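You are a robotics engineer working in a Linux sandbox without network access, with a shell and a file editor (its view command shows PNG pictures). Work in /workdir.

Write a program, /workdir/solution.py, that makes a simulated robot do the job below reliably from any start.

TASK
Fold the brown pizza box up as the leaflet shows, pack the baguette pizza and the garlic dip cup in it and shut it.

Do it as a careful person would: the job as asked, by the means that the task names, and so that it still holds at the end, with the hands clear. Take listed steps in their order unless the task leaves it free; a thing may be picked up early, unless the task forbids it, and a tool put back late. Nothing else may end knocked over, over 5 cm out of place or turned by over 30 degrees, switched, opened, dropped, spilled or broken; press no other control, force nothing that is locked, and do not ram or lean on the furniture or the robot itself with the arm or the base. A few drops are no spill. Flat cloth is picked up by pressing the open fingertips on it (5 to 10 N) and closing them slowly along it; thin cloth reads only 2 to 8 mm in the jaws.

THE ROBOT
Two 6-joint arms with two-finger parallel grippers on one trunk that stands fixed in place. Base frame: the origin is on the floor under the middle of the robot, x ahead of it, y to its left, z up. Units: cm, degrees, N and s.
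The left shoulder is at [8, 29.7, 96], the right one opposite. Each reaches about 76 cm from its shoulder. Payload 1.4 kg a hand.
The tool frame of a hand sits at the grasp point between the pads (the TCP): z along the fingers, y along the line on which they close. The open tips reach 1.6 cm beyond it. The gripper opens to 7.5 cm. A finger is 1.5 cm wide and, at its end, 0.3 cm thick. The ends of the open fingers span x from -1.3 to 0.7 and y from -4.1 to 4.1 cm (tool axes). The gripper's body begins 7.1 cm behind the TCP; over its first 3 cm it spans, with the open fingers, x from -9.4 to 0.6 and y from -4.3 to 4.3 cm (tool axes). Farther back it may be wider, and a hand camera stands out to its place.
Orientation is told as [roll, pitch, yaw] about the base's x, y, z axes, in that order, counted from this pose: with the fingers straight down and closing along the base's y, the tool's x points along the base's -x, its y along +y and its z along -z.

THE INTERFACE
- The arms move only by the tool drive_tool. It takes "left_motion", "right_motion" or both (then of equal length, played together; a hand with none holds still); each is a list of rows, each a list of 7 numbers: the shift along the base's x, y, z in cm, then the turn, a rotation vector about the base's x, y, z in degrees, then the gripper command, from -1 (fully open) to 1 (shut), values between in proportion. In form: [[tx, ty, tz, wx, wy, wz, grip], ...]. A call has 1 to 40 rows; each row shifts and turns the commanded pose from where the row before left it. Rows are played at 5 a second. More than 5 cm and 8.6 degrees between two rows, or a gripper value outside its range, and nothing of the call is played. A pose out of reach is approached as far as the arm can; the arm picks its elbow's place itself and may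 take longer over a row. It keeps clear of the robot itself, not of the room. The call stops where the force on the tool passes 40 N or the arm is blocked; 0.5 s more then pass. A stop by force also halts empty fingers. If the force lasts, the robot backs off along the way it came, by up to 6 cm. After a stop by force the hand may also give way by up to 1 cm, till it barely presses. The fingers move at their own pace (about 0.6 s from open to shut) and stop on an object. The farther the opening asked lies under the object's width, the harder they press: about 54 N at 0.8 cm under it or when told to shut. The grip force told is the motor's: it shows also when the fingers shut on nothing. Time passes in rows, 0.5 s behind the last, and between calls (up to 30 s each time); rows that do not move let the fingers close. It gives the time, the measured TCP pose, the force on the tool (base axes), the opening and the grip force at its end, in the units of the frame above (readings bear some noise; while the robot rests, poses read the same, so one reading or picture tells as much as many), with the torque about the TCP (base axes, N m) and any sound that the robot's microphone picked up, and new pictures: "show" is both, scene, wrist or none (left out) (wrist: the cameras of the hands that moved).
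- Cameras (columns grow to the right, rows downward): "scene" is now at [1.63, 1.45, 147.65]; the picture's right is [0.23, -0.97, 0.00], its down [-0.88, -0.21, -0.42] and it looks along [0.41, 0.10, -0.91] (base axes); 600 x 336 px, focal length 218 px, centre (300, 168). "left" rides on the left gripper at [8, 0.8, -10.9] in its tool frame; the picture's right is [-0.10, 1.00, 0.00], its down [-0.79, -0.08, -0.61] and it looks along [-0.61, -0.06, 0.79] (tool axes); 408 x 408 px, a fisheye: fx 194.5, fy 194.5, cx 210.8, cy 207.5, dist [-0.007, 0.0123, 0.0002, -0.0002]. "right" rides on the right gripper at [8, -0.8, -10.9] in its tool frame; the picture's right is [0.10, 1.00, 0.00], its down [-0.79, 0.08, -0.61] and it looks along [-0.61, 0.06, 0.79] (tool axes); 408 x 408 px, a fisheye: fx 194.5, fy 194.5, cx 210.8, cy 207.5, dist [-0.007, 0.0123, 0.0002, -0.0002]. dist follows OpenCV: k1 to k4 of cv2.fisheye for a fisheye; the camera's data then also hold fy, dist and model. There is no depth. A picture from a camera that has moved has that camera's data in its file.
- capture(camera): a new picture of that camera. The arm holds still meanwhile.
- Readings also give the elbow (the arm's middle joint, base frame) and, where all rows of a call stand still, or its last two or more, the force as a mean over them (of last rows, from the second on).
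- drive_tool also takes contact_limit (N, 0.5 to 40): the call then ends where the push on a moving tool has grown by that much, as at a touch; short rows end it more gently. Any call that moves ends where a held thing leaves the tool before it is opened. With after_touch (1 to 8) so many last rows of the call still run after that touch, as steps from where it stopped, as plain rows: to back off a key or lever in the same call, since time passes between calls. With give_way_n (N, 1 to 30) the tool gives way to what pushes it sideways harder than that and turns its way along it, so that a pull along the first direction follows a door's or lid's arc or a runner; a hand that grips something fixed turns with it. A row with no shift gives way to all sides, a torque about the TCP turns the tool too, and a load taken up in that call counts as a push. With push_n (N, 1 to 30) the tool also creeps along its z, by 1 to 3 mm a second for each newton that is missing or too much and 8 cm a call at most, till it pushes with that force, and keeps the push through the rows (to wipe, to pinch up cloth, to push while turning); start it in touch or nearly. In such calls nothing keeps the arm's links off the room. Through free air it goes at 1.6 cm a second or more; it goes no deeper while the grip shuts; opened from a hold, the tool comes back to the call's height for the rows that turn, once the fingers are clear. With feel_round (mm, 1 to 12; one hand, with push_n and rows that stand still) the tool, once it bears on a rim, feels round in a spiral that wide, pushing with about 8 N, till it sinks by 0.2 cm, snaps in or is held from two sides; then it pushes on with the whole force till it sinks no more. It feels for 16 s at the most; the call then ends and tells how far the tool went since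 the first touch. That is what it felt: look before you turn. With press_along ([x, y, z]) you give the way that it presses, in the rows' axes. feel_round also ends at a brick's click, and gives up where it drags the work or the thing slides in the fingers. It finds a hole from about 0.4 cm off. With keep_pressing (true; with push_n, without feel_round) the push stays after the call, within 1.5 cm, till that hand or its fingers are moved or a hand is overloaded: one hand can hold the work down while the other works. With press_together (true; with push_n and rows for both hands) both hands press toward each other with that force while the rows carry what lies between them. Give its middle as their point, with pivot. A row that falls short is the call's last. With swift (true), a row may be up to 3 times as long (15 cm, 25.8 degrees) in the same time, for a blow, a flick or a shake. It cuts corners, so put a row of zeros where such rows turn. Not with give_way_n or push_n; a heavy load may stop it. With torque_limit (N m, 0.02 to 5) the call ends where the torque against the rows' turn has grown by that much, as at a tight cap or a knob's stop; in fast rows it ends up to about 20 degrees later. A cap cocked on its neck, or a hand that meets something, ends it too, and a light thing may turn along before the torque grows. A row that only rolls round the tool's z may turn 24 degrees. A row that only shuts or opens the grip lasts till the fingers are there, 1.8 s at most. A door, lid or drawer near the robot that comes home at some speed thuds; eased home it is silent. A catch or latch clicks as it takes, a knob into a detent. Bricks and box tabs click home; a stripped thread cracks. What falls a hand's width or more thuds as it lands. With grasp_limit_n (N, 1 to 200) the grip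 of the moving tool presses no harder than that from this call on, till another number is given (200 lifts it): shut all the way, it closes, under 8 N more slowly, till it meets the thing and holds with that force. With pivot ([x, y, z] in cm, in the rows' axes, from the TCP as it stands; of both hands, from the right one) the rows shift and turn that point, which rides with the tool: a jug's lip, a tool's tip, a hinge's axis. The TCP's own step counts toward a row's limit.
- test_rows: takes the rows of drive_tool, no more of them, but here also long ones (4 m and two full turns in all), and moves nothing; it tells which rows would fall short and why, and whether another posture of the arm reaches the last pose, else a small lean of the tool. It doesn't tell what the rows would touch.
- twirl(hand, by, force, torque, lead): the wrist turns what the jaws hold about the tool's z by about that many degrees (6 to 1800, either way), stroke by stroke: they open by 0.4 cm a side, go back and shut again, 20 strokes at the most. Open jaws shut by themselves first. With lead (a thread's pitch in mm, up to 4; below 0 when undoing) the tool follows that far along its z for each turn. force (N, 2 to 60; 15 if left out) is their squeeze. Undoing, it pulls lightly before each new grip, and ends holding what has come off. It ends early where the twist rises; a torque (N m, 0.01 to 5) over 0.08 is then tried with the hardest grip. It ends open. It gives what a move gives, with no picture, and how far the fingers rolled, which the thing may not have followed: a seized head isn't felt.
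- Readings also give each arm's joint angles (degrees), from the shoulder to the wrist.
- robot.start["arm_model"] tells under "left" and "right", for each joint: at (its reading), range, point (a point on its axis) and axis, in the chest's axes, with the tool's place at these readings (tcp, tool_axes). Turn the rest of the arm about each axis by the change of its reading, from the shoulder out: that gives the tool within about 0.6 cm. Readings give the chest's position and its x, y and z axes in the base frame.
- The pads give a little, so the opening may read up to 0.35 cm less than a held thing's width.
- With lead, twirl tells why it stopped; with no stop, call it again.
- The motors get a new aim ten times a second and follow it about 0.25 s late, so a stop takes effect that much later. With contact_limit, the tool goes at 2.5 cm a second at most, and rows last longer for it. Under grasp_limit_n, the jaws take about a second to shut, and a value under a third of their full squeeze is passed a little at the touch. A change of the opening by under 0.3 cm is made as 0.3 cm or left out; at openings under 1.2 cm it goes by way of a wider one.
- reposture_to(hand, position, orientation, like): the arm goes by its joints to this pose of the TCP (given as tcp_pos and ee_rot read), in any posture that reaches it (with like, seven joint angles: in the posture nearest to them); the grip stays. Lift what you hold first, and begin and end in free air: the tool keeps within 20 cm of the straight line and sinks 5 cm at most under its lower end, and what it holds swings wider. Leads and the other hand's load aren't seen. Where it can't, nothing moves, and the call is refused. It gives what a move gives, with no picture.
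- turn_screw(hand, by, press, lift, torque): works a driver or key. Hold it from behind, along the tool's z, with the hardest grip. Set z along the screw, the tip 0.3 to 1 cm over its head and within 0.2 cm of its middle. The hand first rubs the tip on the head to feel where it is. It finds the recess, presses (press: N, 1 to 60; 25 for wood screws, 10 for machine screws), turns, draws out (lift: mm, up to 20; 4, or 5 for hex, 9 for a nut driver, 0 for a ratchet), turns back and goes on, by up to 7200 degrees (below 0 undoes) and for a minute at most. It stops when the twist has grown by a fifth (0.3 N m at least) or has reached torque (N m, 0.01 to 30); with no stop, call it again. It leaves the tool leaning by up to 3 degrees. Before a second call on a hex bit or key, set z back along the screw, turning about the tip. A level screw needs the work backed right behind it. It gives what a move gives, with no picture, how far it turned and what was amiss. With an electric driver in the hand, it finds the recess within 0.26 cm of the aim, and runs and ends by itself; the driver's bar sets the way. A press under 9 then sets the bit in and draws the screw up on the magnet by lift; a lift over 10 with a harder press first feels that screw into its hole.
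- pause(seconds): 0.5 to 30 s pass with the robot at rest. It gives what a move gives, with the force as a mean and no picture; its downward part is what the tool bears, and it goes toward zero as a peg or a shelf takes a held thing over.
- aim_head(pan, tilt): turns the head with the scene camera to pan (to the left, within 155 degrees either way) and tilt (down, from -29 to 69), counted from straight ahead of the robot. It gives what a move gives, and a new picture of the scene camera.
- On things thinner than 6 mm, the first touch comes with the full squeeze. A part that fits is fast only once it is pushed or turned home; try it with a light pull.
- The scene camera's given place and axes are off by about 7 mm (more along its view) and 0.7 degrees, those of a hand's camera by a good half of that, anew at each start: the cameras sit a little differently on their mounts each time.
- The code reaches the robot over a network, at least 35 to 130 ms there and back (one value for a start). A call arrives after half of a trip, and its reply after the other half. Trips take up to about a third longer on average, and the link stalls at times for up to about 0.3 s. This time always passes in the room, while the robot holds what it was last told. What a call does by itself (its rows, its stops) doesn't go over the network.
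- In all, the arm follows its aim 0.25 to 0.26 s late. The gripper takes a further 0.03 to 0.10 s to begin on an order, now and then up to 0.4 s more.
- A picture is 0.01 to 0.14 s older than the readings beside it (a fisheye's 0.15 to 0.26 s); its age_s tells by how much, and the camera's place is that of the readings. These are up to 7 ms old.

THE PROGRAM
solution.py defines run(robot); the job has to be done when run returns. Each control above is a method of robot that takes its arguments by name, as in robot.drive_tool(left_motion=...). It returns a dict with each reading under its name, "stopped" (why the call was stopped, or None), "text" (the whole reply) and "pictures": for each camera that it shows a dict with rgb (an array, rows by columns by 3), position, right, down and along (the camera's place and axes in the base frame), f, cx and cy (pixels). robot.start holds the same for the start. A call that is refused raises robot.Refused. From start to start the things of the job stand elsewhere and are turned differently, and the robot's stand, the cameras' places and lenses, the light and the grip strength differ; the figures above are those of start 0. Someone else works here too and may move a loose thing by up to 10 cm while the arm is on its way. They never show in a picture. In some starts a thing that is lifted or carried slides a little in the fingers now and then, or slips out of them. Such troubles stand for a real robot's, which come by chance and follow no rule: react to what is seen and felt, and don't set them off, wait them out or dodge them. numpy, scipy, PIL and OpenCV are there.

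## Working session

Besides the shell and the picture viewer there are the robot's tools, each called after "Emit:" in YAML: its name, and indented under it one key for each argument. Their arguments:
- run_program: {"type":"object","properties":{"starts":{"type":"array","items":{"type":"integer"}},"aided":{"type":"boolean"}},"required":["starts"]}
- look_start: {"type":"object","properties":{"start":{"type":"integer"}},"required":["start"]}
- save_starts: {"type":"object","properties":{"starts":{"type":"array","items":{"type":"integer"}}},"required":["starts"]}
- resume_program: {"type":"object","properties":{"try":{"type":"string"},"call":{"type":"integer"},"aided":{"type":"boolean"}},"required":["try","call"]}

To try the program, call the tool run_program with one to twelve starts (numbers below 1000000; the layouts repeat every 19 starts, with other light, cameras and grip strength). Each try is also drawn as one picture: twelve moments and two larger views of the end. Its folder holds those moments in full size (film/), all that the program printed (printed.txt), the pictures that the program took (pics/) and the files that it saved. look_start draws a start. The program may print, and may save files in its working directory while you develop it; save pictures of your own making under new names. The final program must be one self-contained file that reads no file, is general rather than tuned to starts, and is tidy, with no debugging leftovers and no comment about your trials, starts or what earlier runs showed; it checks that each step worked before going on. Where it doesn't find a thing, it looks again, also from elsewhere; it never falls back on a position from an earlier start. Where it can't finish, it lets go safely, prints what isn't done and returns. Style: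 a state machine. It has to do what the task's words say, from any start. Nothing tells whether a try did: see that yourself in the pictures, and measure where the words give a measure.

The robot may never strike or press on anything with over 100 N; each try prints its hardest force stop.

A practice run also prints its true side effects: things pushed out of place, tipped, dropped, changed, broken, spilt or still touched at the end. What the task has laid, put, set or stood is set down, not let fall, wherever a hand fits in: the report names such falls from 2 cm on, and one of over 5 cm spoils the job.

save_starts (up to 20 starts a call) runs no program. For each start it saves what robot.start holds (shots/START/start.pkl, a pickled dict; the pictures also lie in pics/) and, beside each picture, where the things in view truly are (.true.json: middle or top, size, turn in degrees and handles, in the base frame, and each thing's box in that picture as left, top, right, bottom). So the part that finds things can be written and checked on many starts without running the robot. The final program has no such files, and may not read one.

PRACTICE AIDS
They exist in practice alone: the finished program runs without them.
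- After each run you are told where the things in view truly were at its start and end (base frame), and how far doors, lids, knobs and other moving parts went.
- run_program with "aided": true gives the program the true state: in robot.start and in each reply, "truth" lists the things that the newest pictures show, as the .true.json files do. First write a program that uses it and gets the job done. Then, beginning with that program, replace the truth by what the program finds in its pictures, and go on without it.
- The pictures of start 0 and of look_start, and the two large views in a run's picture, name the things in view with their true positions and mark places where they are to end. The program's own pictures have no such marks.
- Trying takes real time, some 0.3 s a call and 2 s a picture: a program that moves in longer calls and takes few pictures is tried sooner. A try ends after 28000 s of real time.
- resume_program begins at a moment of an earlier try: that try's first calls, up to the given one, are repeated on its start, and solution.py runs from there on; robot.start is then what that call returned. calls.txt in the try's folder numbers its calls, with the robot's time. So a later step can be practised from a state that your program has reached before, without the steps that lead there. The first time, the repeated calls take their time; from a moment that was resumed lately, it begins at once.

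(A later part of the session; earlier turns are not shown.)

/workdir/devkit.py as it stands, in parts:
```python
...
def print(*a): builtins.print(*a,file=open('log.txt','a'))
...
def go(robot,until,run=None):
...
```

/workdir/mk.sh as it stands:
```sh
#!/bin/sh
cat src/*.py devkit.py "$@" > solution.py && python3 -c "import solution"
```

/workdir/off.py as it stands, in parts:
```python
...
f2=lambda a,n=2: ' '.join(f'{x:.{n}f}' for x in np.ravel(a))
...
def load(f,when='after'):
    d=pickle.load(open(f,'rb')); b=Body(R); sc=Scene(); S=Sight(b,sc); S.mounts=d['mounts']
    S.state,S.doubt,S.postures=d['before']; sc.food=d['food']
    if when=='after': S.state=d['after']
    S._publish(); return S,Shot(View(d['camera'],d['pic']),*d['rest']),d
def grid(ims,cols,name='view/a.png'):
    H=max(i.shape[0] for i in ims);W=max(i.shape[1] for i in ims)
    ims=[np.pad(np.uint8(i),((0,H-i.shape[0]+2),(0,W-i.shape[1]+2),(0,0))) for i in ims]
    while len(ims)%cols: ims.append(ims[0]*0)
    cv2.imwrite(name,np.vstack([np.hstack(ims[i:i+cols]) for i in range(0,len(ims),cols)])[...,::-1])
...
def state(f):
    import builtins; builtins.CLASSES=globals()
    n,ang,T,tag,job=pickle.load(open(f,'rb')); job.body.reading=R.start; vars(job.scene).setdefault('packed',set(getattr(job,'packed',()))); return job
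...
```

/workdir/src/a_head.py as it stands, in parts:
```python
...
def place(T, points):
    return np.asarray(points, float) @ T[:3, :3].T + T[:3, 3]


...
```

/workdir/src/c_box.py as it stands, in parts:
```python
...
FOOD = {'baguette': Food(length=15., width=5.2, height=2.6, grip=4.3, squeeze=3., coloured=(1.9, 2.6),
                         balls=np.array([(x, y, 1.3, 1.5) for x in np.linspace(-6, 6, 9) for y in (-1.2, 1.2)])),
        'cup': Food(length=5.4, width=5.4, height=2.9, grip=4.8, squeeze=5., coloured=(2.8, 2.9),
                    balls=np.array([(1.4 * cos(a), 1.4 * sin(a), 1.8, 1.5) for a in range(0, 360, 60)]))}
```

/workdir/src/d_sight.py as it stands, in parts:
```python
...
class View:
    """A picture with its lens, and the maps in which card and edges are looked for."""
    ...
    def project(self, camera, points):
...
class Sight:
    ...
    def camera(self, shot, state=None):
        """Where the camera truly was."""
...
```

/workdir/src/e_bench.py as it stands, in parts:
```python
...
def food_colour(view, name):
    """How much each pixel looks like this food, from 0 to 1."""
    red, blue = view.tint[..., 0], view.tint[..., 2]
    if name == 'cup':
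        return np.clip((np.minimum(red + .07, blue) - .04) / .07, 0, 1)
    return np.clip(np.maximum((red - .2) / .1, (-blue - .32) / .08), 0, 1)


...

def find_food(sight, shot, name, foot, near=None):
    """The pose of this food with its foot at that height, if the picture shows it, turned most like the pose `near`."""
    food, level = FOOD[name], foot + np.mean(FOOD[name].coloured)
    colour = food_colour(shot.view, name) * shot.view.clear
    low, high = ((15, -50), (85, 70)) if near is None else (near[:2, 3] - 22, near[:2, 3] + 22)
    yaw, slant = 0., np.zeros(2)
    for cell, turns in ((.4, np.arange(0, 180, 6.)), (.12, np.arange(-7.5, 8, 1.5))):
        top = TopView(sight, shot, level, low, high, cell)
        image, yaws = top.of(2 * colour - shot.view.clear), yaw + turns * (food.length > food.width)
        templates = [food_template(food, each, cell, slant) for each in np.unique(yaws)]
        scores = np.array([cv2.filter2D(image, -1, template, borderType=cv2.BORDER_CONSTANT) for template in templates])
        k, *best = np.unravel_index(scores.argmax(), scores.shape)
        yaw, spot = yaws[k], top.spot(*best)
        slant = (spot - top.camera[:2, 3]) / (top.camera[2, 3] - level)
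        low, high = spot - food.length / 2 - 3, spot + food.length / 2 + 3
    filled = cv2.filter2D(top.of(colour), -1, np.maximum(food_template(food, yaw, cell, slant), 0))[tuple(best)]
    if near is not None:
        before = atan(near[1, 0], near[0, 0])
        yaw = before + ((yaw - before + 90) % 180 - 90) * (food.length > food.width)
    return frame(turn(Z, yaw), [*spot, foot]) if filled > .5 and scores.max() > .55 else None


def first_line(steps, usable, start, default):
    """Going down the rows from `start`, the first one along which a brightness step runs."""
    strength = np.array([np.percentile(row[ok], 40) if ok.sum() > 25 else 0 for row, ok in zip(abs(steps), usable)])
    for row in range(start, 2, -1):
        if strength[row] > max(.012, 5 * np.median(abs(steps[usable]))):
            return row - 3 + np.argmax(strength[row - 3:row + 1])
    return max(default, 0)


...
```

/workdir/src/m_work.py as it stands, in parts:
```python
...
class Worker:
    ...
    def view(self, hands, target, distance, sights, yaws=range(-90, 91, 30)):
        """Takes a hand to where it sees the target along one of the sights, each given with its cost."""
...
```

```bash
cd /workdir && cat devkit.py && cat r.py && cat S
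```

```text
# ---- dev only
import pickle, os, builtins, time
def print(*a): builtins.print(*a,file=open('log.txt','a'))
f2=lambda a,n=2: ' '.join(f'{x:.{n}f}' for x in np.ravel(a))
SHORT={'left side':'side-','right side':'side+','left front ear':'fear-','right front ear':'fear+','left back ear':'bear-','right back ear':'bear+','front wall':'front','wall top':'top','inner wall':'inner','back wall':'back','lid':'lid','left lid wing':'wing-','right lid wing':'wing+','lid flap':'flap'}
class Spy:
    """wraps the robot: counts calls, keeps truth, prints oddities"""
    def __init__(s,robot,n=0):
        s.r=robot; s.n=n; s.Refused=robot.Refused; s.start=robot.start; s.ang={}; s.T={}; s.t=0; s.take(robot.start)
    def take(s,r):
        t=r.get('truth') or []; s.t=r.get('t',s.t)
        if isinstance(t,dict): t=t['things']
        for a in t:
            n=a['name'].replace('brown pizza box ',''); s.T[n]=a
            if n in SHORT: s.ang[SHORT[n]]=a['now']
    def box(s):
        b=s.T.get('brown pizza box')
        return frame(turn(Z,b['yaw']),[*b['centre'][:2],74]) if b else np.eye(4)
    def __getattr__(s,k):
        f=getattr(s.r,k)
        def g(**a):
            B=s.box(); r=f(**a); s.n+=1; s.take(r); d=step_between(B,s.box())
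            if np.hypot(*d[:2])>.4 or abs(d[5])>2: print(f'  #{s.n} box moved',f2(d[[0,1,5]],1))
            for l in r.get('text','').split('\n'):
                if k!='capture' and l and not l.startswith(('t:','left_','right_','chest','head','left joints','right joints','stops so','picture')): print(f'  #{s.n} !',l[:110])
            return r
        return g
SPY=None
_observe=Sight.observe
def observe(self,shot,*a,**k):
    before=self.state.copy(),self.doubt.copy(),dict(self.postures); t=time.time()
    ok=_observe(self,shot,*a,**k); s=SPY
    if s is None: return ok
    v=shot.view
    if KEEP: pickle.dump(dict(pic=v.lens,camera=v.camera,rest=shot[1:],before=before,after=self.state.copy(),mounts=self.mounts,ang=dict(s.ang),T=dict(s.T),food=dict(self.scene.food)),open(f'shot_{s.n:04d}.pkl','wb'))
    d=step_between(s.box(),self.scene.box)
    off=' '.join(f'{n}={self.scene.angles[n]:.0f}/{s.ang[n]:.0f}~{self.spread(n):.0f}' for n in s.ang if abs(self.scene.angles[n]-s.ang[n])>3)
    if VERBOSE or not ok or off!=getattr(self,'off',''): print(f'  #{s.n} see {v.camera[0]} {"ok" if ok else "NO"}',f2(d[[0,1,2,5]],1) if s.T else '',off)
    self.off=off
    return ok
Sight.observe=observe; KEEP=True; VERBOSE=True
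def state(keys=None):
    s=SPY; old=vars(s).get('old',{}); s.old=dict(s.ang)
    keys=keys.split() if keys else [k for k,v in s.ang.items() if abs(v-old.get(k,0))>1.5]
    return f"#{s.n} "+' '.join(f'{k}={s.ang[k]:.0f}' for k in keys)
def wrap(cls,name,before=None,after=None):
    f=getattr(cls,name)
    def g(self,*a,**k):
        if before: before(self,*a,**k)
        r=f(self,*a,**k)
        if after: after(self,r,*a,**k)
        return r
    setattr(cls,name,g)
def xyy(T): return f2([T[0,3],T[1,3],atan(T[1,0],T[0,0])],1)
wrap(Worker,'slide',lambda s,st: print('SLIDE',xyy(s.scene.box),'->',xyy(st)),lambda s,r,st: print('  slid',xyy(s.scene.box)))
wrap(Worker,'plan_slide',None,lambda s,r,st: print('  slide from',xyy(s.scene.box),r and (r.hand,f2(r.move.grip[:2,3],0),f2(r.move.grip[:3,1],1),f2(r.move.grip[:3,2],1))))
def foodtruth(n):
    t=SPY.T.get({'cup':'garlic dip cup','baguette':'baguette pizza'}[n]); return f2([*t['centre'],t['yaw'],t['tilt']],1) if t else ''
wrap(Worker,'pick',lambda s,h,n,c: print('CARRY',h,n,xyy(c.start),'->',xyy(c.end),'true',foodtruth(n)))
wrap(Worker,'see_food',None,lambda s,r,h,n,**k: print(f'  #{SPY.n} food',n,k or '',r is not None and xyy(r),'true',foodtruth(n)))
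wrap(Worker,'check_held',lambda s,h,n: print(f'  #{SPY.n} held',h,s.body.width(h),s.body.squeeze(h),f2(s.body.pose(h)[:3,2],1),'true',foodtruth(n)))
wrap(Stroke,'anchor',None,lambda s,r,p,w: print(f'STROKE #{SPY.n} t{SPY.t:.0f} from {s.bend:.0f} end {s.end:.0f}',f2(s.choices,1),f'inset {s.inset:.2f} z {s.tip[2]-s.crease[2]:.2f} skew {s.skew:.1f}'))
wrap(Stroke,'feel',None,lambda s,r,p,w: print(f'  felt {s.inset:.2f}'))
wrap(Stroke,'gain',lambda s: vars(s).get('told') or (print('  ->',state()),setattr(s,'told',1)))
def save(tag,job):
    body=job.body; r,rd=body.robot,body.reading; body.robot=body.reading=None
    class P(pickle.Pickler):
        def reducer_override(self,o):
            if isinstance(o,type) and o.__name__ in globals() and globals()[o.__name__] is o: return eval,('__import__("builtins").CLASSES["%s"]'%o.__name__,)
            return NotImplemented
    P(open(f'state_{SPY.n}.pkl','wb')).dump((SPY.n,SPY.ang,SPY.T,tag,job)); body.robot,body.reading=r,rd
    print(f'=== {tag} at #{SPY.n} t={SPY.t:.0f}',state())
def begin(robot,run=None):
    global SPY,JOB
    SPY=Spy(robot); builtins.CLASSES=globals()
    if robot.start['t']==0: JOB=Job(SPY); return JOB,'survey'
    def miss(r):
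        j=pickle.load(open(f'/workdir/runs/{r[0]}/state_{r[1]}.pkl','rb'))[4]
        return sum(np.linalg.norm(j.body.aim[h][:3,3]-robot.start[h+'_tcp_pos']) for h in HANDS)+abs(float([l.split()[1] for l in open(f'/workdir/runs/{r[0]}/calls.txt') if l.split()[0]==str(r[1])][0])-robot.start['t'])/5
    if isinstance(run,list): run=min(run,key=miss)
    SPY.n,SPY.ang,SPY.T,tag,JOB=pickle.load(open(f'/workdir/runs/{run[0]}/state_{run[1]}.pkl','rb')); SPY.take(SPY.start)
    vars(JOB).setdefault("misses",Counter()); JOB.body.robot,JOB.body.reading=SPY,SPY.start; vars(JOB.scene).setdefault('packed',set(getattr(JOB,'packed',())))
    return JOB,tag
class Until(Exception): pass
def go(robot,until,run=None):
    job,st=begin(robot,run)
    def after(s,r):
        save(r,s)
        if r==until!='done': raise Until
    for n in STEPS+('recover',): wrap(Job,n,None,after)
    try: job.work(st); print('END',f't={SPY.t:.0f}',state(' '.join(SPY.ang)))
    except Until: pass
    except Exception as e: oops(e); return None
    return job
def away(): SPY.aim_head(pan=150,tilt=-25)
def oops(e):
    import traceback
    print('CRASH',repr(e),' < '.join(f'{f.name}: {f.line[:70]}' for f in traceback.extract_tb(e.__traceback__)[::-1][:3]))
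wrap(Folder,'sweep_ear',None,lambda s,r,e,*a: print('EAR',e,state()))
import re
ROLLING=[0]
wrap(Folder,'roll_over',lambda s: ROLLING.__setitem__(0,1))
wrap(Folder,'press_tabs',None,lambda s,r: ROLLING.__setitem__(0,0))
def _tell(b,r,h,*a,**k):
    if ROLLING[0] and JOB.holding and JOB.step=='roll_front':
        T=inverse(SPY.box())@b.pose(h)
        print('   R',h[0],re.sub('[a-z+-]+=','',state('front top inner')),'|',re.sub(r'#\S+|[a-z+-]+=','',state('side+ side- fear+ fear-')),'tip',f2(place(T,[0,0,TIP]),1),'lean',f2(atan(T[1,2],-T[2,2]),0),'w',b.width(h),b.squeeze(h),'F',f2(b.force(h),0),'c',b.clicks)
wrap(Body,'_play',None,_tell)
wrap(Folder,'plan_ridge',None,lambda s,r,av,l,*a: l<0 and print('  RIDGE',a,r and r.move.spot[0]))
_hold=Worker.hold
def hold(self,o):
    try: return _hold(self,o)
    except Setback as e: print('  hold:',e); raise
Worker.hold=hold
def _shut_tell(b,r,h,*a,**k):
    if SHUTTING[0] and (JOB.holding or SHUTTING[0]>1):
        SHUTTING[0]=2; B=SPY.box(); T=inverse(B)@b.pose('left'); H=inverse(B)@b.pose('right'); w=b.width('left')
        tips=sorted([place(T,[0,s*w/2,TIP]) for s in (-1,1)],key=lambda p:p[1])
        print('   S',h[0],re.sub('[a-z+-]+=','',state('back lid flap')),'box',xyy(B),'front',f2(tips[0],1),'rear',f2(tips[1][1:],1),'sq',b.squeeze('left'),'F',f2(b.force('left'),0),'| hold',f2(place(H,[0,0,TIP]),1),'F',f2(b.force('right'),0))
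SHUTTING=[0]
wrap(Folder,'shut_lid',lambda s: SHUTTING.__setitem__(0,1),lambda s,r: SHUTTING.__setitem__(0,0))
wrap(Body,'_play',None,_shut_tell)
_reconsider=Sight.reconsider
def reconsider(self,shot,g):
    global SPY
    s,SPY=SPY,None; before=self.state.copy(),self.doubt.copy(),dict(self.postures)
    ok=_reconsider(self,shot,g); SPY=s; v=shot.view
    pickle.dump(dict(pic=v.lens,camera=v.camera,rest=shot[1:],before=before,after=self.state.copy(),mounts=self.mounts,ang=dict(s.ang),T=dict(s.T),food=dict(self.scene.food)),open(f'shot_{s.n:04d}.pkl','wb'))
    print(f'  #{s.n} find',ok,f2(step_between(s.box(),self.scene.box)[[0,1,2,5]],1),' '.join(f'{n}={self.scene.angles[n]:.0f}/{s.ang[n]:.0f}' for n in s.ang if abs(self.scene.angles[n]-s.ang[n])>4 and n not in self.locked))
    return ok
Sight.reconsider=reconsider
EARING=[None]
wrap(Folder,'sweep_ear',lambda s,e,*a: EARING.__setitem__(0,e),lambda s,r,*a: EARING.__setitem__(0,None))
def _ear_tell(b,r,h,*a,**k):
    e=EARING[0]
    if e and TELL_EARS and JOB.holding and h not in JOB.holding:
        T=inverse(SPY.box())@b.pose(h)
        print('   E',h[0],state(e+' side'+e[-1]),'est',f2([JOB.scene.angles[e],JOB.scene.angles['side'+e[-1]]],0),'tip',f2(place(T,[0,0,TIP]),1),'z',f2(T[:3,2],2),'x',f2(T[:3,0],1),'F',f2(b.force(h),0))
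wrap(Body,'_play',None,_ear_tell); TELL_EARS=False
wrap(Worker,'reseat',None,lambda s,r,h: print('  reseat',f2(s.holding[h].spot,1),'bears',f2(s.holding[h].bearing(s.body.pose(h)),1)))
Body.force=lambda s,h: np.array(s.reading[h+'_force'])
VERBOSE=False
RUNS=[('088_start82',314),('088_start83',328),('088_start84',327),('088_start85',309),('088_start86',349),('088_start87',346),('088_start89',288),('088_start90',293),('088_start91',413),('088_start92',361),('088_start96',343),('088_start97',312)]
def _lid_tell(b,r,h,*a,**k):
    if JOB.step in('raise_back','fold_lid') and JOB.holding and h=='left' and b.pose('left')[2,3]<106:
        A={**JOB.scene.angles,**SPY.ang}; L=JOB.scene.box@panel_frames(A)['lid']; T=inverse(L)@b.pose(h)
        print('   L',re.sub('[a-z+-]+=','',state('back lid flap wing+ wing-')),'yaw',xyy(SPY.box()).split()[2],'tip',f2(place(T,[0,0,TIP]),1),'z',f2(T[:3,2],1),'y',f2(T[:3,1],1),'w',b.width(h),b.squeeze(h),'F',f2(b.force(h),0))
wrap(Body,'_play',None,_lid_tell)
def _plan(s,r,*a):
    if r: m=r[0].move; print('PLAN',type(m).__name__,xyy(s.scene.box),{k:(np.round(v,0).tolist()) for k,v in vars(m).items() if k in('end','carry','slants','roll','flip','opened','bend','flap','first','way_in')})
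wrap(Folder,'with_floor_held',None,_plan)
wrap(Folder,'fold_in',None,lambda s,r,n,*a: save('fold_lid',s))
def run(robot): go(robot,'done')
#!/usr/bin/env python3
import sys,glob,re,os
run=sys.argv[1] if len(sys.argv)>1 else sorted(os.listdir('runs'))[-1][:3]
for d in sorted(glob.glob(f'runs/{run}_*'),key=lambda s:int(s.split('start')[1])):
    L=open(d+'/log.txt').read().split('\n'); out=[]; sliding=False; n=0; e=0
    for l in L:
        if l.startswith('SLIDE'): sliding=True
        if l.startswith('  slid '): sliding=False
        n+=l.startswith('STROKE'); e+=l.startswith('EAR')
        if l.startswith('==='):
            sliding=False
            if n: out.append(f'{n}s'); n=0
        elif re.match(r'[a-z_]+: ',l) or l.startswith(('CRASH','Not done')): out.append('\n    '+l[:230])
        elif l.startswith('END'): out.append('\n    '+re.sub(r' (side|fear|bear|front|top|inner)\S*','',l))
        elif 'box moved' in l and not sliding:
            v=[abs(float(x)) for x in l.split()[3:]]
            if max(v[:2])>1.5 or v[2]>5: out.append('['+l.strip()+']')
        elif ' ! ' in l and 'heard: click' not in l and 'held thing' not in l: out.append('['+l.strip()[:60]+']')
    print(d[5:],' '.join(out))
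```

View /workdir/runs/102_start145/film.png

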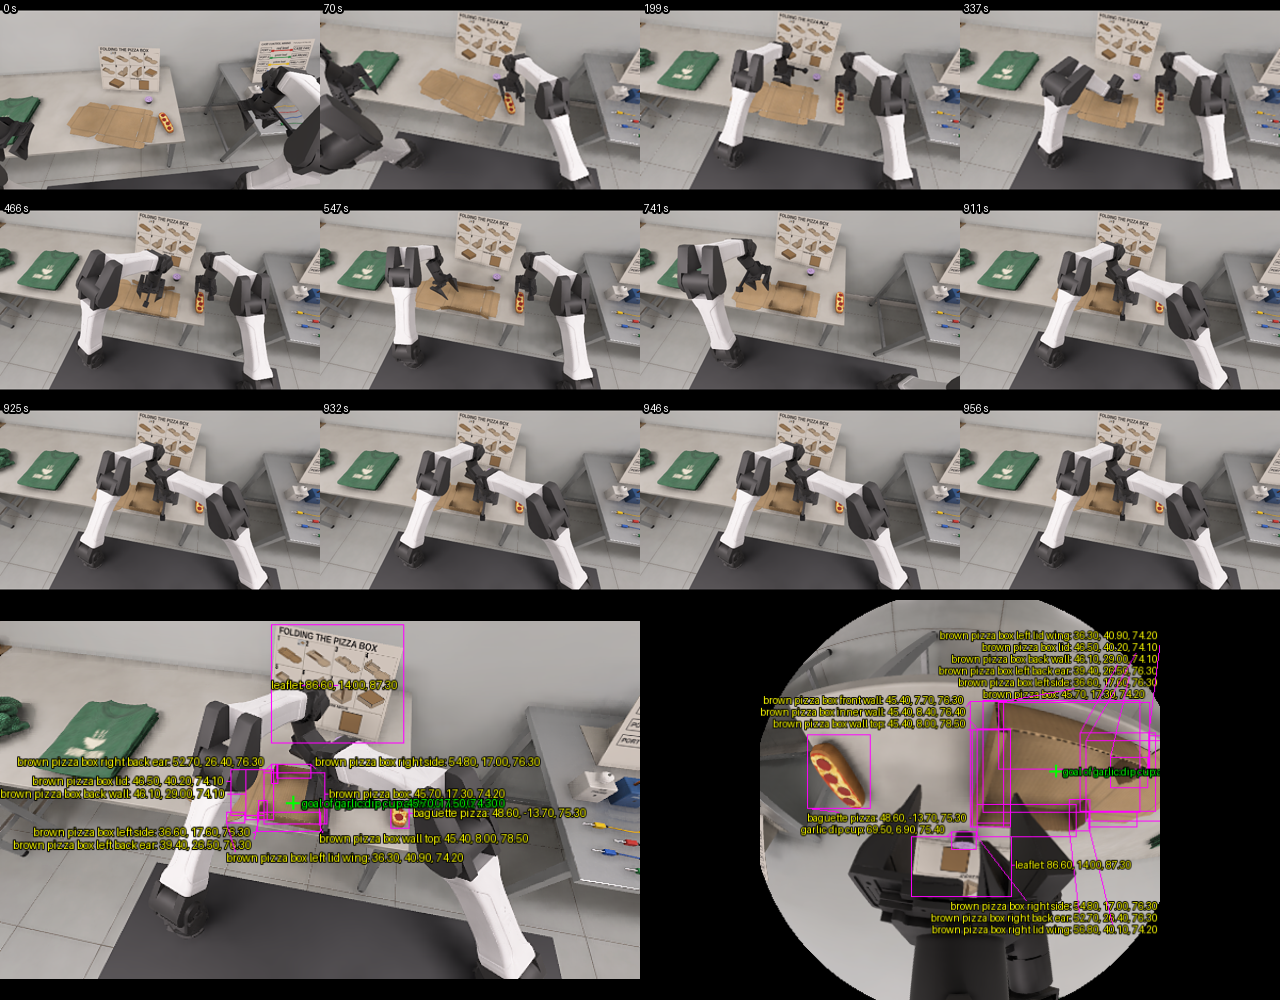

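View /workdir/runs/102_start147/film.png

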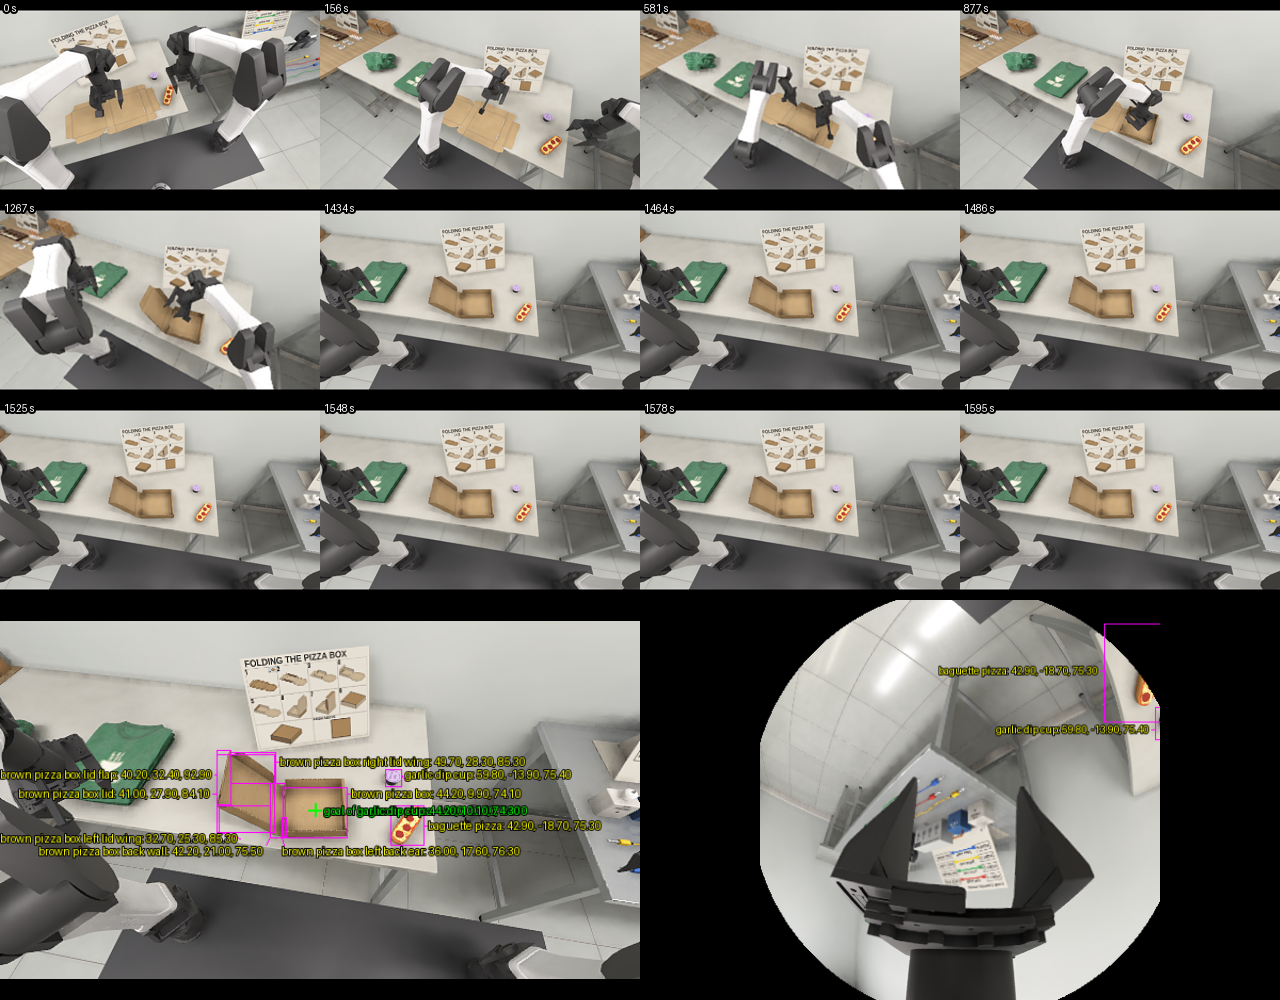

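```bash
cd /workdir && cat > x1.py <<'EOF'
def run(robot):
    tcp=robot.start['right_tcp_pos']
    go(robot,'raise_back')
EOF
./mk.sh r.py x1.py && cat fuzz.py | head -60 && cat mock2.py
```

```text
# fuzz.py seed...: the mock with one thing moved by somebody
import sys
seeds=sys.argv[1:]; sys.argv=['m','done']
exec(open('mock.py').read().replace("st=getattr(job,st)()","st=step(job,st,out)"))
base=patch_mock
def patch_mock(job,m,out):
    base(job,m,out); rng=RNG; sc=job.scene; S=job.sight; job.fails=Counter()
    what=rng.choice(['box','baguette','cup','baguette','cup']); left=[rng.integers(1,45) if what=='box' else rng.integers(1,3) if rng.random()<.3 else 1]
    def shift():
        a=rng.uniform(0,360); return rng.uniform(4,10)*np.array([cos(a),sin(a),0])
    def free(n,p):
        L=Layout(sc); sp=Layout.spine(n,p)
        return sc.within_edges(sp)>3 and L.outside(L.own,sc.box,sp).min()>3 and cdist(sp,L.low[:,:2]).min(initial=99)>5 and all(cdist(sp,Layout.spine(o,q)).min()>5.6 for o,q in sc.food.items() if o!=n)
    def pick(h,n,c,f=job.pick):
        if n==what:
            left[0]-=1
            if left[0]==0 or left[0]>0 and job.step=='pack':
                left[0]=-1
                for _ in range(200):
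                    p=frame(np.eye(3),shift())@sc.food[n]
                    if free(n,p): sc.food[n]=p; out.append(f'!!{n} to '+xyy(p)); break
        f(h,n,c)
    def sees(h,f=job.sees_box):
        if what=='box':
            left[0]-=1
            if left[0]<=0 and left[0]>-99 and not job.holding:
                left[0]=-100; old=sc.box; L=Layout(sc)
                for _ in range(200):
                    p=frame(np.eye(3),shift())@old@frame(turn(Z,rng.uniform(-15,15)),0*Z)
                    if sc.within_edges(place(p,[(u,v,0) for u in(-9,9) for v in(-9,9)]))>0 and L.outside(L.own,p,L.low).min(initial=99)>1 and all(L.outside(L.own,p,Layout.spine(o,sc.food[o])).min()>2.8 for o in sc.loose()):
                        S.box_may_move(0,0,p); out.append(f'!!box in {job.step} to '+xyy(p)); break
        return f(h)
    job.pick,job.sees_box=pick,sees
def step(job,st,out):
    job.step=st
    try: return getattr(job,st)()
    except Setback as e:
        job.fails[st]+=1; out.append(f'({e})')
        if job.fails[st]>3: raise
        job.withdraw(); return st
for s in seeds:
    RNG=np.random.default_rng(int(s)); print(s,end=' ')
    try: trial(int(s)%19,'done')
    except Exception as e:
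        import traceback; print('CRASH',repr(e),' < '.join(f'{f.name}:{f.line[:60]}' for f in traceback.extract_tb(e.__traceback__)[::-1][:3]))
def patch_mock(job,m,out):
    def expect(spread,f=job.sight.expect,**a):
        if len(a)==1 and list(a)[0][1:4]=='ear': a={k:80 for k in a}; f(1,**{'side'+list(a)[0][-1]:80})
        if len(a)==1 and list(a)[0][:4]=='wing': a={k:60 if v<55 else 89 for k,v in a.items()}; f(1,back=40,lid=13,flap=3)
        if list(a)==['flap'] and a['flap']>40: a={'flap':64}
        if a==dict(back=40,lid=22): a=dict(back=41,lid=17)
        f(spread,**a)
    job.sight.expect=expect
    Stroke.gain=lambda s: (6 if s.end<100 and s.bend>70 else max(.6*(s.end-11)-s.bend,0))/.8
    Roll.turned=lambda s,t,w: setattr(s,'o',getattr(s,'o',38)+22) or s.o
    def hold(option,f=job.hold):
        try: return f(option)
        except Setback as e:
            if 'slipped' in str(e): return True
            raise
    job.hold=hold
```

Emit:
run_program:
  starts: [145,147]
  aided: true

```text
start 145: the program ran to its end; ended at 903 s after 355 calls; force stops 0; side effects: none; picture: runs/103_start145/film.png
truly, at the start (base frame, cm): brown pizza box middle [48.6, 17.3, 74.1], turned -16.0 degrees; baguette pizza middle [46.9, -7.4, 75.3], turned -160.0 degrees; brown pizza box inside top [48.7, 17.5, 74.3], turned -16.0 degrees; garlic dip cup middle [65.4, 2.3, 75.4], turned 54.0 degrees; brown pizza box left lid wing middle [45.1, 42.5, 74.1], turned to 0.0 degrees (shut 90.0, open 0.0); brown pizza box left back ear middle [41.0, 31.6, 74.1], turned to 0.0 degrees (shut 90.0, open 0.0); brown pizza box left side middle [37.8, 20.4, 74.1], turned to 0.0 degrees (shut 90.0, open 0.0); brown pizza box lid middle [54.9,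 39.4, 74.1], turned to 0.0 degrees (shut 90.0, open 0.0); brown pizza box lid flap middle [57.8, 49.7, 74.1], turned to 0.0 degrees (shut 90.0, open 0.0); brown pizza box back wall middle [51.8, 28.6, 74.1], turned to -0.0 degrees (shut 90.0, open 0.0)
truly, at the end (base frame, cm): brown pizza box middle [45.1, 17.0, 74.2], turned -5.0 degrees; baguette pizza middle [48.6, -13.7, 75.3], turned -180.0 degrees; brown pizza box inside top [45.1, 17.2, 74.3], turned -5.0 degrees; garlic dip cup middle [65.4, 2.3, 75.4], turned 54.0 degrees; brown pizza box left lid wing middle [36.8, 41.0, 74.2], turned to 0.0 degrees (shut 90.0, open 0.0); brown pizza box lid flap middle [47.9, 50.6, 74.2], turned to 0.0 degrees (shut 90.0, open 0.0); brown pizza box left back ear middle [39.2, 26.6, 76.3], turned to 92.6 degrees (shut 90.0, open 0.0); brown pizza box lid middle [47.0, 39.8, 74.1], turned to 0.0 degrees (shut 90.0, open 0.0); brown pizza box back wall middle [46.1, 28.7, 74.2], turned to -0.0 degrees (shut 90.0, open 0.0); brown pizza box left side middle [36.0, 17.8, 76.3], turned to 88.7 degrees (shut 90.0, open 0.0)
truly, parts that move: brown pizza box left lid wing turns from 90 (shut) to 0 (open) degrees: 0 at the start, 0 to 0 on the way, 0 at the end; brown pizza box left back ear turns from 90 (shut) to 0 (open) degrees: 0 at the start, -27.9 to 167.4 on the way, 92.6 at the end; brown pizza box left side turns from 90 (shut) to 0 (open) degrees: 0 at the start, 0 to 146.5 on the way, 88.7 at the end; brown pizza box lid turns from 90 (shut) to 0 (open) degrees: 0 at the start, -0.1 to 0 on the way, 0 at the end; brown pizza box lid flap turns from 90 (shut) to 0 (open) degrees: 0 at the start, 0 to 0 on the way, 0 at the end; brown pizza box back wall turns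 from 90 (shut) to 0 (open) degrees: -0 at the start, -0 to 0.1 on the way, -0 at the end; brown pizza box right back ear turns from 90 (shut) to 0 (open) degrees: 0 at the start, -32.4 to 172 on the way, 97.8 at the end; brown pizza box right side turns from 90 (shut) to 0 (open) degrees: 0 at the start, 0 to 149.4 on the way, 88.8 at the end

start 147: the program ran to its end; ended at 820 s after 320 calls; force stops 0; side effects: none; picture: runs/103_start147/film.png
truly, at the start (base frame, cm): brown pizza box middle [42.3, 7.5, 74.1], turned 5.0 degrees; baguette pizza middle [42.9, -18.7, 75.3], turned 151.0 degrees; brown pizza box inside top [42.3, 7.6, 74.3], turned 5.0 degrees; garlic dip cup middle [59.8, -13.9, 75.4], turned -13.0 degrees; brown pizza box left side middle [31.2, 6.5, 74.1], turned to 0.0 degrees (shut 90.0, open 0.0); brown pizza box left back ear middle [30.2, 18.1, 74.1], turned to 0.0 degrees (shut 90.0, open 0.0); brown pizza box back wall middle [41.3, 19.2, 74.1], turned to -0.0 degrees (shut 90.0, open 0.0); brown pizza box left front ear middle [32.2, -5.4, 74.1], turned to -0.0 degrees (shut 90.0, open 0.0); brown pizza box inner wall middle [43.8, -9.1, 74.1], turned to 0.0 degrees (shut 90.0, open 0.0); brown pizza box left lid wing middle [30.1, 29.7, 74.1], turned to 0.0 degrees (shut 90.0, open 0.0); brown pizza box wall top middle [43.6, -6.7, 74.1], turned to 0.0 degrees (shut 90.0, open 0.0); brown pizza box front wall middle [43.4, -4.2, 74.1], turned to -0.0 degrees (shut 90.0, open 0.0); brown pizza box lid middle [40.4, 30.3, 74.1], turned to 0.0 degrees (shut 90.0, open 0.0); brown pizza box right side middle [53.5, 8.4, 74.1], turned to 0.0 degrees (shut 90.0, open 0.0); brown pizza box right back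 ear middle [52.5, 20.1, 74.1], turned to 0.0 degrees (shut 90.0, open 0.0); brown pizza box right lid wing middle [50.6, 31.5, 74.1], turned to 0.0 degrees (shut 90.0, open 0.0)
truly, at the end (base frame, cm): brown pizza box middle [40.6, 20.5, 74.2], turned 1.0 degrees; baguette pizza middle [42.9, -18.7, 75.3], turned 151.0 degrees; brown pizza box inside top [40.6, 20.7, 74.3], turned 1.0 degrees; garlic dip cup middle [59.8, -13.9, 75.4], turned -13.0 degrees; brown pizza box left lid wing middle [29.8, 43.5, 74.1], turned to 0.0 degrees (shut 90.0, open 0.0); brown pizza box lid flap middle [39.8, 54.2, 74.2], turned to 0.0 degrees (shut 90.0, open 0.0); brown pizza box lid middle [40.1, 43.4, 74.1], turned to -0.0 degrees (shut 90.0, open 0.0); brown pizza box left back ear middle [33.8, 29.4, 76.3], turned to 94.1 degrees (shut 90.0, open 0.0); brown pizza box back wall middle [40.4, 32.2, 74.2], turned to -0.0 degrees (shut 90.0, open 0.0); brown pizza box right lid wing middle [50.3, 43.9, 74.2], turned to 0.0 degrees (shut 90.0, open 0.0); brown pizza box left side middle [31.6, 20.3, 76.3], turned to 89.9 degrees (shut 90.0, open 0.0); brown pizza box right back ear middle [47.1, 30.0, 76.3], turned to 87.8 degrees (shut 90.0, open 0.0)
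truly, parts that move: brown pizza box left side turns from 90 (shut) to 0 (open) degrees: 0 at the start, 0 to 151.3 on the way, 89.9 at the end; brown pizza box left back ear turns from 90 (shut) to 0 (open) degrees: 0 at the start, -47 to 170.2 on the way, 94.1 at the end; brown pizza box back wall turns from 90 (shut) to 0 (open) degrees: -0 at the start, -0 to 0.1 on the way, -0 at the end; brown pizza box left front ear turns from 90 (shut) to 0 (open) degrees: -0 at the start, -47 to 155.3 on the way, 89.5 at the end; brown pizza box inner wall turns from 90 (shut) to 0 (open) degrees: 0 at the start, 0 to 109.3 on the way, 99.1 at the end; brown pizza box left lid wing turns from 90 (shut) to 0 (open) degrees: 0 at the start, 0 to 0 on the way, 0 at the end; brown pizza box wall top turns from 90 (shut) to 0 (open) degrees: 0 at the start, 0 to 97.9 on the way, 79.7 at the end; brown pizza box front wall turns from 90 (shut) to 0 (open) degrees: -0 at the start, -0.1 to 91 on the way, 89.4 at the end
```

```bash
cd /workdir && ./S 103; ls runs/103_start147 | head -40; grep -n "SLIDE\|slid\|===" runs/103_start147/log.txt; cat > t.py <<'EOF'
exec(open('off.py').read())
fs=sorted(glob.glob('runs/103_start147/state_*.pkl'),key=lambda f:int(f.split('_')[-1][:-4]))
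job=state(fs[0]); sc=job.scene
print(fs[0],sc.front_edge,sc.right_edge,{n:f2(p[:3,3],1) for n,p in sc.food.items()})
low=sc.clutter[sc.clutter[:,2]<sc.table+2]; print(np.round(low[:,:2]).astype(int).tolist())
EOF
python3 t.py
```

```text
103_start145 12s 2s 3s
103_start147 13s 1s 2s
calls.txt
film
film.png
log.txt
pics
printed.txt
shot_0004.pkl
shot_0006.pkl
shot_0008.pkl
shot_0010.pkl
shot_0012.pkl
shot_0015.pkl
shot_0017.pkl
shot_0019.pkl
shot_0021.pkl
shot_0023.pkl
shot_0031.pkl
shot_0033.pkl
shot_0038.pkl
shot_0039.pkl
shot_0041.pkl
shot_0046.pkl
shot_0047.pkl
shot_0050.pkl
shot_0057.pkl
shot_0060.pkl
shot_0067.pkl
shot_0070.pkl
shot_0077.pkl
shot_0079.pkl
shot_0082.pkl
shot_0089.pkl
shot_0092.pkl
shot_0099.pkl
shot_0102.pkl
shot_0109.pkl
shot_0112.pkl
shot_0119.pkl
shot_0122.pkl
shot_0129.pkl
2:=== make_room at #23 t=58 #23 
4:SLIDE 41.9 7.5 5.6 -> 40.0 19.0 2.0
5:  slide from 41.9 7.5 5.6 ('left', '0 4', '0.9 -0.5 0.0', '0.0 0.0 -1.0')
7:  slide from 41.2 16.8 2.4 ('left', '0 4', '0.9 -0.5 0.0', '0.0 0.0 -1.0')
9:  slid 40.3 18.3 1.3
10:=== raise_sides at #47 t=102 #47 
51:=== fold_ears at #179 t=447 #179 
63:=== roll_front at #256 t=654 #256 
74:SLIDE 39.9 18.4 0.6 -> 41.0 21.0 2.0
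75:  slide from 39.9 18.4 0.6 ('left', '0 4', '0.9 -0.5 0.0', '0.0 0.0 -1.0')
77:  slid 41.1 20.7 1.6
106:=== raise_back at #320 t=820 #320 
runs/103_start147/state_23.pkl 29.0 -27.5 {'cup': '60.1 -13.4 74.5'}
[[34, 64], [37, 64], [40, 64], [43, 64], [46, 64], [49, 64], [52, 64], [55, 64], [58, 64], [61, 64], [64, 64], [67, 64], [70, 64], [73, 64], [73, 67], [73, 70], [73, 73], [73, 76], [73, 80], [70, 80], [67, 80], [64, 80], [61, 80], [58, 80], [55, 80], [52, 80], [49, 80], [46, 80], [43, 80], [40, 80], [37, 80], [34, 80], [34, 77], [34, 74], [34, 71], [34, 68], [34, -18], [37, -19], [40, -21], [42, -22], [45, -24], [48, -25], [50, -26], [52, -24], [53, -21], [53, -20], [51, -19], [48, -17], [46, -16], [43, -15], [40, -13], [38, -12], [36, -14], [35, -17], [78, 1], [79, 41], [76, 39], [74, 38], [71, 37], [68, 36], [65, 35], [64, 35], [65, 32], [66, 29], [68, 26], [69, 23], [70, 21], [71, 18], [72, 15], [73, 12], [74, 10], [75, 7], [77, 4], [78, 1]]
```

```bash
cd /workdir && head -12 runs/103_start147/log.txt; cat > t.py <<'EOF'
exec(open('off.py').read())
ims=[]
for n in (4,23):
    S,sh,d=load(f'runs/103_start147/shot_{n:04d}.pkl')
    c=food_colour(sh.view,'baguette')
    ims+= [d['pic']['rgb'],np.dstack([c*255,sh.view.clear*100,food_colour(sh.view,'cup')*255])]
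    print(n,[find_food(S,sh,k,S.scene.table) is not None for k in FOOD])
    p=np.int32(sh.view.project(S.camera(sh),np.array([42.9,-18.7,76]))); print(p)
    o=d['pic']['rgb'][p[1]-30:p[1]+30,p[0]-30:p[0]+30]; t=sh.view.tint[p[1]-30:p[1]+30,p[0]-30:p[0]+30]
    big=lambda a: cv2.resize(np.uint8(np.clip(a,0,255)),None,fx=5,fy=5,interpolation=0)
ims+=[np.hstack([big(o),big(np.dstack([c[p[1]-30:p[1]+30,p[0]-30:p[0]+30]*255]*3))]),np.hstack([big(np.dstack([t[...,0]*500]*3)),big(np.dstack([-t[...,2]*500]*3))])]
grid(ims,2)
EOF
python3 t.py
```

```text
  #4 find True -0.0 0.3 0.5 1.0 
=== make_room at #23 t=58 #23 
  #31 food baguette  42.8 -18.5 151.5 true 42.9 -18.7 75.3 151.0 0.0
SLIDE 41.9 7.5 5.6 -> 40.0 19.0 2.0
  slide from 41.9 7.5 5.6 ('left', '0 4', '0.9 -0.5 0.0', '0.0 0.0 -1.0')
  #36 box moved -1.1 9.2 -3.0
  slide from 41.2 16.8 2.4 ('left', '0 4', '0.9 -0.5 0.0', '0.0 0.0 -1.0')
  #44 box moved -1.0 1.4 -1.0
  slid 40.3 18.3 1.3
=== raise_sides at #47 t=102 #47 
STROKE #52 t112 from -0 end 30 0.0 0.0 1.0 1.0 inset 0.84 z -0.11 skew -0.2
  felt 0.64
4 [False, True]
[381 192]
23 [False, True]
[381 190]
```

View /workdir/view/a.png

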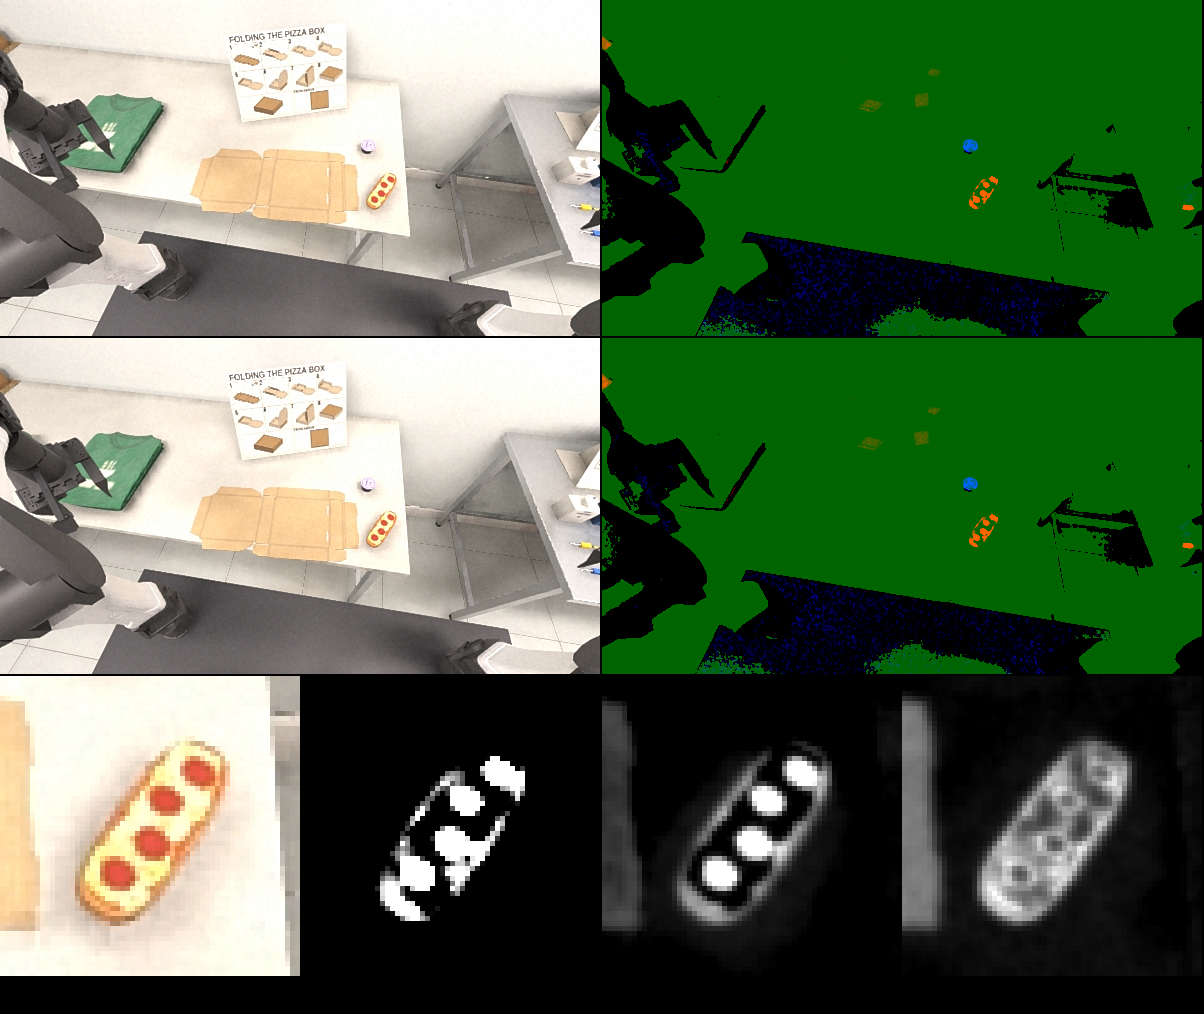

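```bash
cd /workdir && ls shots | wc -l; ls runs/*/shot_0004.pkl | sed 's/.*start//;s/\/.*//' | sort -un | wc -l; ls runs/*/shot_*.pkl | wc -l; du -sh runs; df -h . | tail -1; nproc
```

```text
59
80
14087
7.9G	runs
/dev/vda        252G  9.5G   72G  12% /
2
```

Emit:
save_starts:
  starts: [1000,1001,1002,1003,1004,1005,1006,1007,1008,1009,1010,1011,1012,1013,1014,1015,1016,1017,1018,1019]

```text
shots/1000: start.pkl, pics/000_scene.true.json, pics/000_right.true.json, pics/000_left.true.json
shots/1001: start.pkl, pics/000_scene.true.json, pics/000_right.true.json, pics/000_left.true.json
shots/1002: start.pkl, pics/000_scene.true.json, pics/000_right.true.json, pics/000_left.true.json
shots/1003: start.pkl, pics/000_scene.true.json, pics/000_right.true.json, pics/000_left.true.json
shots/1004: start.pkl, pics/000_scene.true.json, pics/000_right.true.json, pics/000_left.true.json
shots/1005: start.pkl, pics/000_scene.true.json, pics/000_right.true.json, pics/000_left.true.json
shots/1006: start.pkl, pics/000_scene.true.json, pics/000_right.true.json, pics/000_left.true.json
shots/1007: start.pkl, pics/000_scene.true.json, pics/000_right.true.json, pics/000_left.true.json
shots/1008: start.pkl, pics/000_scene.true.json, pics/000_right.true.json, pics/000_left.true.json
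shots/1009: start.pkl, pics/000_scene.true.json, pics/000_right.true.json, pics/000_left.true.json
shots/1010: start.pkl, pics/000_scene.true.json, pics/000_right.true.json, pics/000_left.true.json
shots/1011: start.pkl, pics/000_scene.true.json, pics/000_right.true.json, pics/000_left.true.json
shots/1012: start.pkl, pics/000_scene.true.json, pics/000_right.true.json, pics/000_left.true.json
shots/1013: start.pkl, pics/000_scene.true.json, pics/000_right.true.json, pics/000_left.true.json
shots/1014: start.pkl, pics/000_scene.true.json, pics/000_right.true.json, pics/000_left.true.json
shots/1015: start.pkl, pics/000_scene.true.json, pics/000_right.true.json, pics/000_left.true.json
shots/1016: start.pkl, pics/000_scene.true.json, pics/000_right.true.json, pics/000_left.true.json
shots/1017: start.pkl, pics/000_scene.true.json, pics/000_right.true.json, pics/000_left.true.json
shots/1018: start.pkl, pics/000_scene.true.json, pics/000_right.true.json, pics/000_left.true.json
shots/1019: start.pkl, pics/000_scene.true.json, pics/000_right.true.json, pics/000_left.true.json
```

```bash
cd /workdir && cat > foodtest.py <<'EOF'
# food detector on the first scene shot of each start, with exposure scaled
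exec(open('off.py').read())
import inspect,re
src=open('src/e_bench.py').read(); i=src.index('def find_food'); j=src.index('def first_line')
body=src[i:j]; body=re.sub(r"    return frame\(turn\(Z, yaw\), \[\*spot, foot\]\).*","    return spot,yaw,filled,scores.max()",body).replace('def find_food','def ff'); exec(body)
fs={}
for f in sorted(glob.glob('runs/*/shot_0004.pkl')): fs[int(f.split('start')[1].split('/')[0])]=f
N={'baguette':'baguette pizza','cup':'garlic dip cup'}
gains=[float(g) for g in sys.argv[1:]]
res={}
for k,f in sorted(fs.items()):
    try: S,sh,d=load(f)
    except Exception as e: continue
    if d['camera']!='scene': continue
    for g in gains:
        pic=dict(d['pic'],rgb=np.uint8(np.clip(d['pic']['rgb']*g,0,255))); s2=sh._replace(view=View('scene',pic))
        for n in FOOD:
            if N[n] not in d['T']: continue
            spot,yaw,fi,sc=ff(S,s2,n,S.scene.table); t=d['T'][N[n]]
            e=np.linalg.norm(spot-t['centre'][:2])
            p=np.int32(sh.view.project(S.camera(sh),place(S.scene.box,[0,0,0]))); card=pic['rgb'][p[1]-3:p[1]+4,p[0]-3:p[0]+4].reshape(-1,3).mean(0)
            res.setdefault((n,g),[]).append((fi,sc,e,k,card[0]))
for key,r in res.items():
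    r=np.array(r); print(key,len(r),'filled',f2(np.percentile(r[:,0],[0,5,25,50])),'score',f2(np.percentile(r[:,1],[0,5,25,50])),'err',f2(np.percentile(r[:,2],[50,95,100])),'cardR',f2(np.percentile(r[:,4],[0,10,50,90,100]),0))
    print('   worst',[(int(k),round(a,2),round(b,2),round(e,1),int(c)) for a,b,e,k,c in sorted(r.tolist())[:6]])
EOF
OMP_NUM_THREADS=1 python3 foodtest.py 1 1.15 .7
```

```text
('baguette', 1.0) 80 filled 0.48 0.71 0.76 0.83 score 0.58 1.00 1.11 1.22 err 0.86 1.66 1.99 cardR 150 168 186 202 254
   worst [(147, 0.48, 0.58, 0.4, 254), (25, 0.62, 0.82, 1.4, 249), (75, 0.71, 0.96, 0.6, 176), (129, 0.71, 1.0, 1.5, 212), (2, 0.71, 1.03, 0.7, 191), (24, 0.71, 1.0, 0.6, 201)]
('cup', 1.0) 80 filled 0.52 1.00 1.00 1.00 score 1.01 1.59 1.65 1.68 err 0.76 1.69 2.00 cardR 150 168 186 202 254
   worst [(25, 0.52, 1.01, 1.4, 249), (147, 0.79, 1.49, 0.6, 254), (134, 0.99, 1.69, 1.2, 205), (88, 1.0, 1.66, 0.8, 168), (27, 1.0, 1.72, 0.6, 184), (1, 1.0, 1.61, 2.0, 173)]
('baguette', 1.15) 80 filled 0.44 0.66 0.72 0.79 score 0.49 0.90 1.02 1.16 err 0.88 1.66 1.99 cardR 172 193 213 231 255
   worst [(147, 0.44, 0.49, 0.5, 255), (25, 0.57, 0.72, 1.5, 255), (129, 0.59, 0.77, 1.5, 244), (14, 0.66, 0.91, 0.8, 223), (53, 0.66, 0.9, 0.9, 235), (76, 0.66, 0.93, 0.3, 234)]
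('cup', 1.15) 80 filled 0.00 0.85 1.00 1.00 score 0.68 1.52 1.64 1.68 err 0.77 1.80 42.24 cardR 172 193 213 231 255
   worst [(147, 0.0, 0.68, 30.6, 255), (25, 0.0, 0.74, 42.2, 255), (129, 0.61, 1.24, 1.6, 244), (134, 0.71, 1.26, 1.6, 235), (59, 0.86, 1.53, 0.7, 229), (53, 0.93, 1.77, 1.0, 235)]
('baguette', 0.7) 80 filled 0.48 0.70 0.75 0.81 score 0.56 0.99 1.09 1.20 err 0.86 1.66 1.99 cardR 104 117 130 141 178
   worst [(147, 0.48, 0.56, 0.4, 177), (25, 0.61, 0.81, 1.4, 173), (75, 0.69, 0.94, 0.6, 122), (129, 0.7, 0.99, 1.5, 148), (24, 0.7, 0.98, 0.6, 140), (2, 0.71, 1.01, 0.6, 133)]
('cup', 0.7) 80 filled 0.51 1.00 1.00 1.00 score 0.99 1.59 1.65 1.69 err 0.75 1.69 2.06 cardR 104 117 130 141 178
   worst [(25, 0.51, 0.99, 1.4, 173), (147, 0.79, 1.49, 0.6, 177), (134, 0.99, 1.7, 1.2, 143), (88, 1.0, 1.67, 0.8, 117), (76, 1.0, 1.76, 0.6, 142), (27, 1.0, 1.71, 0.6, 129)]
```

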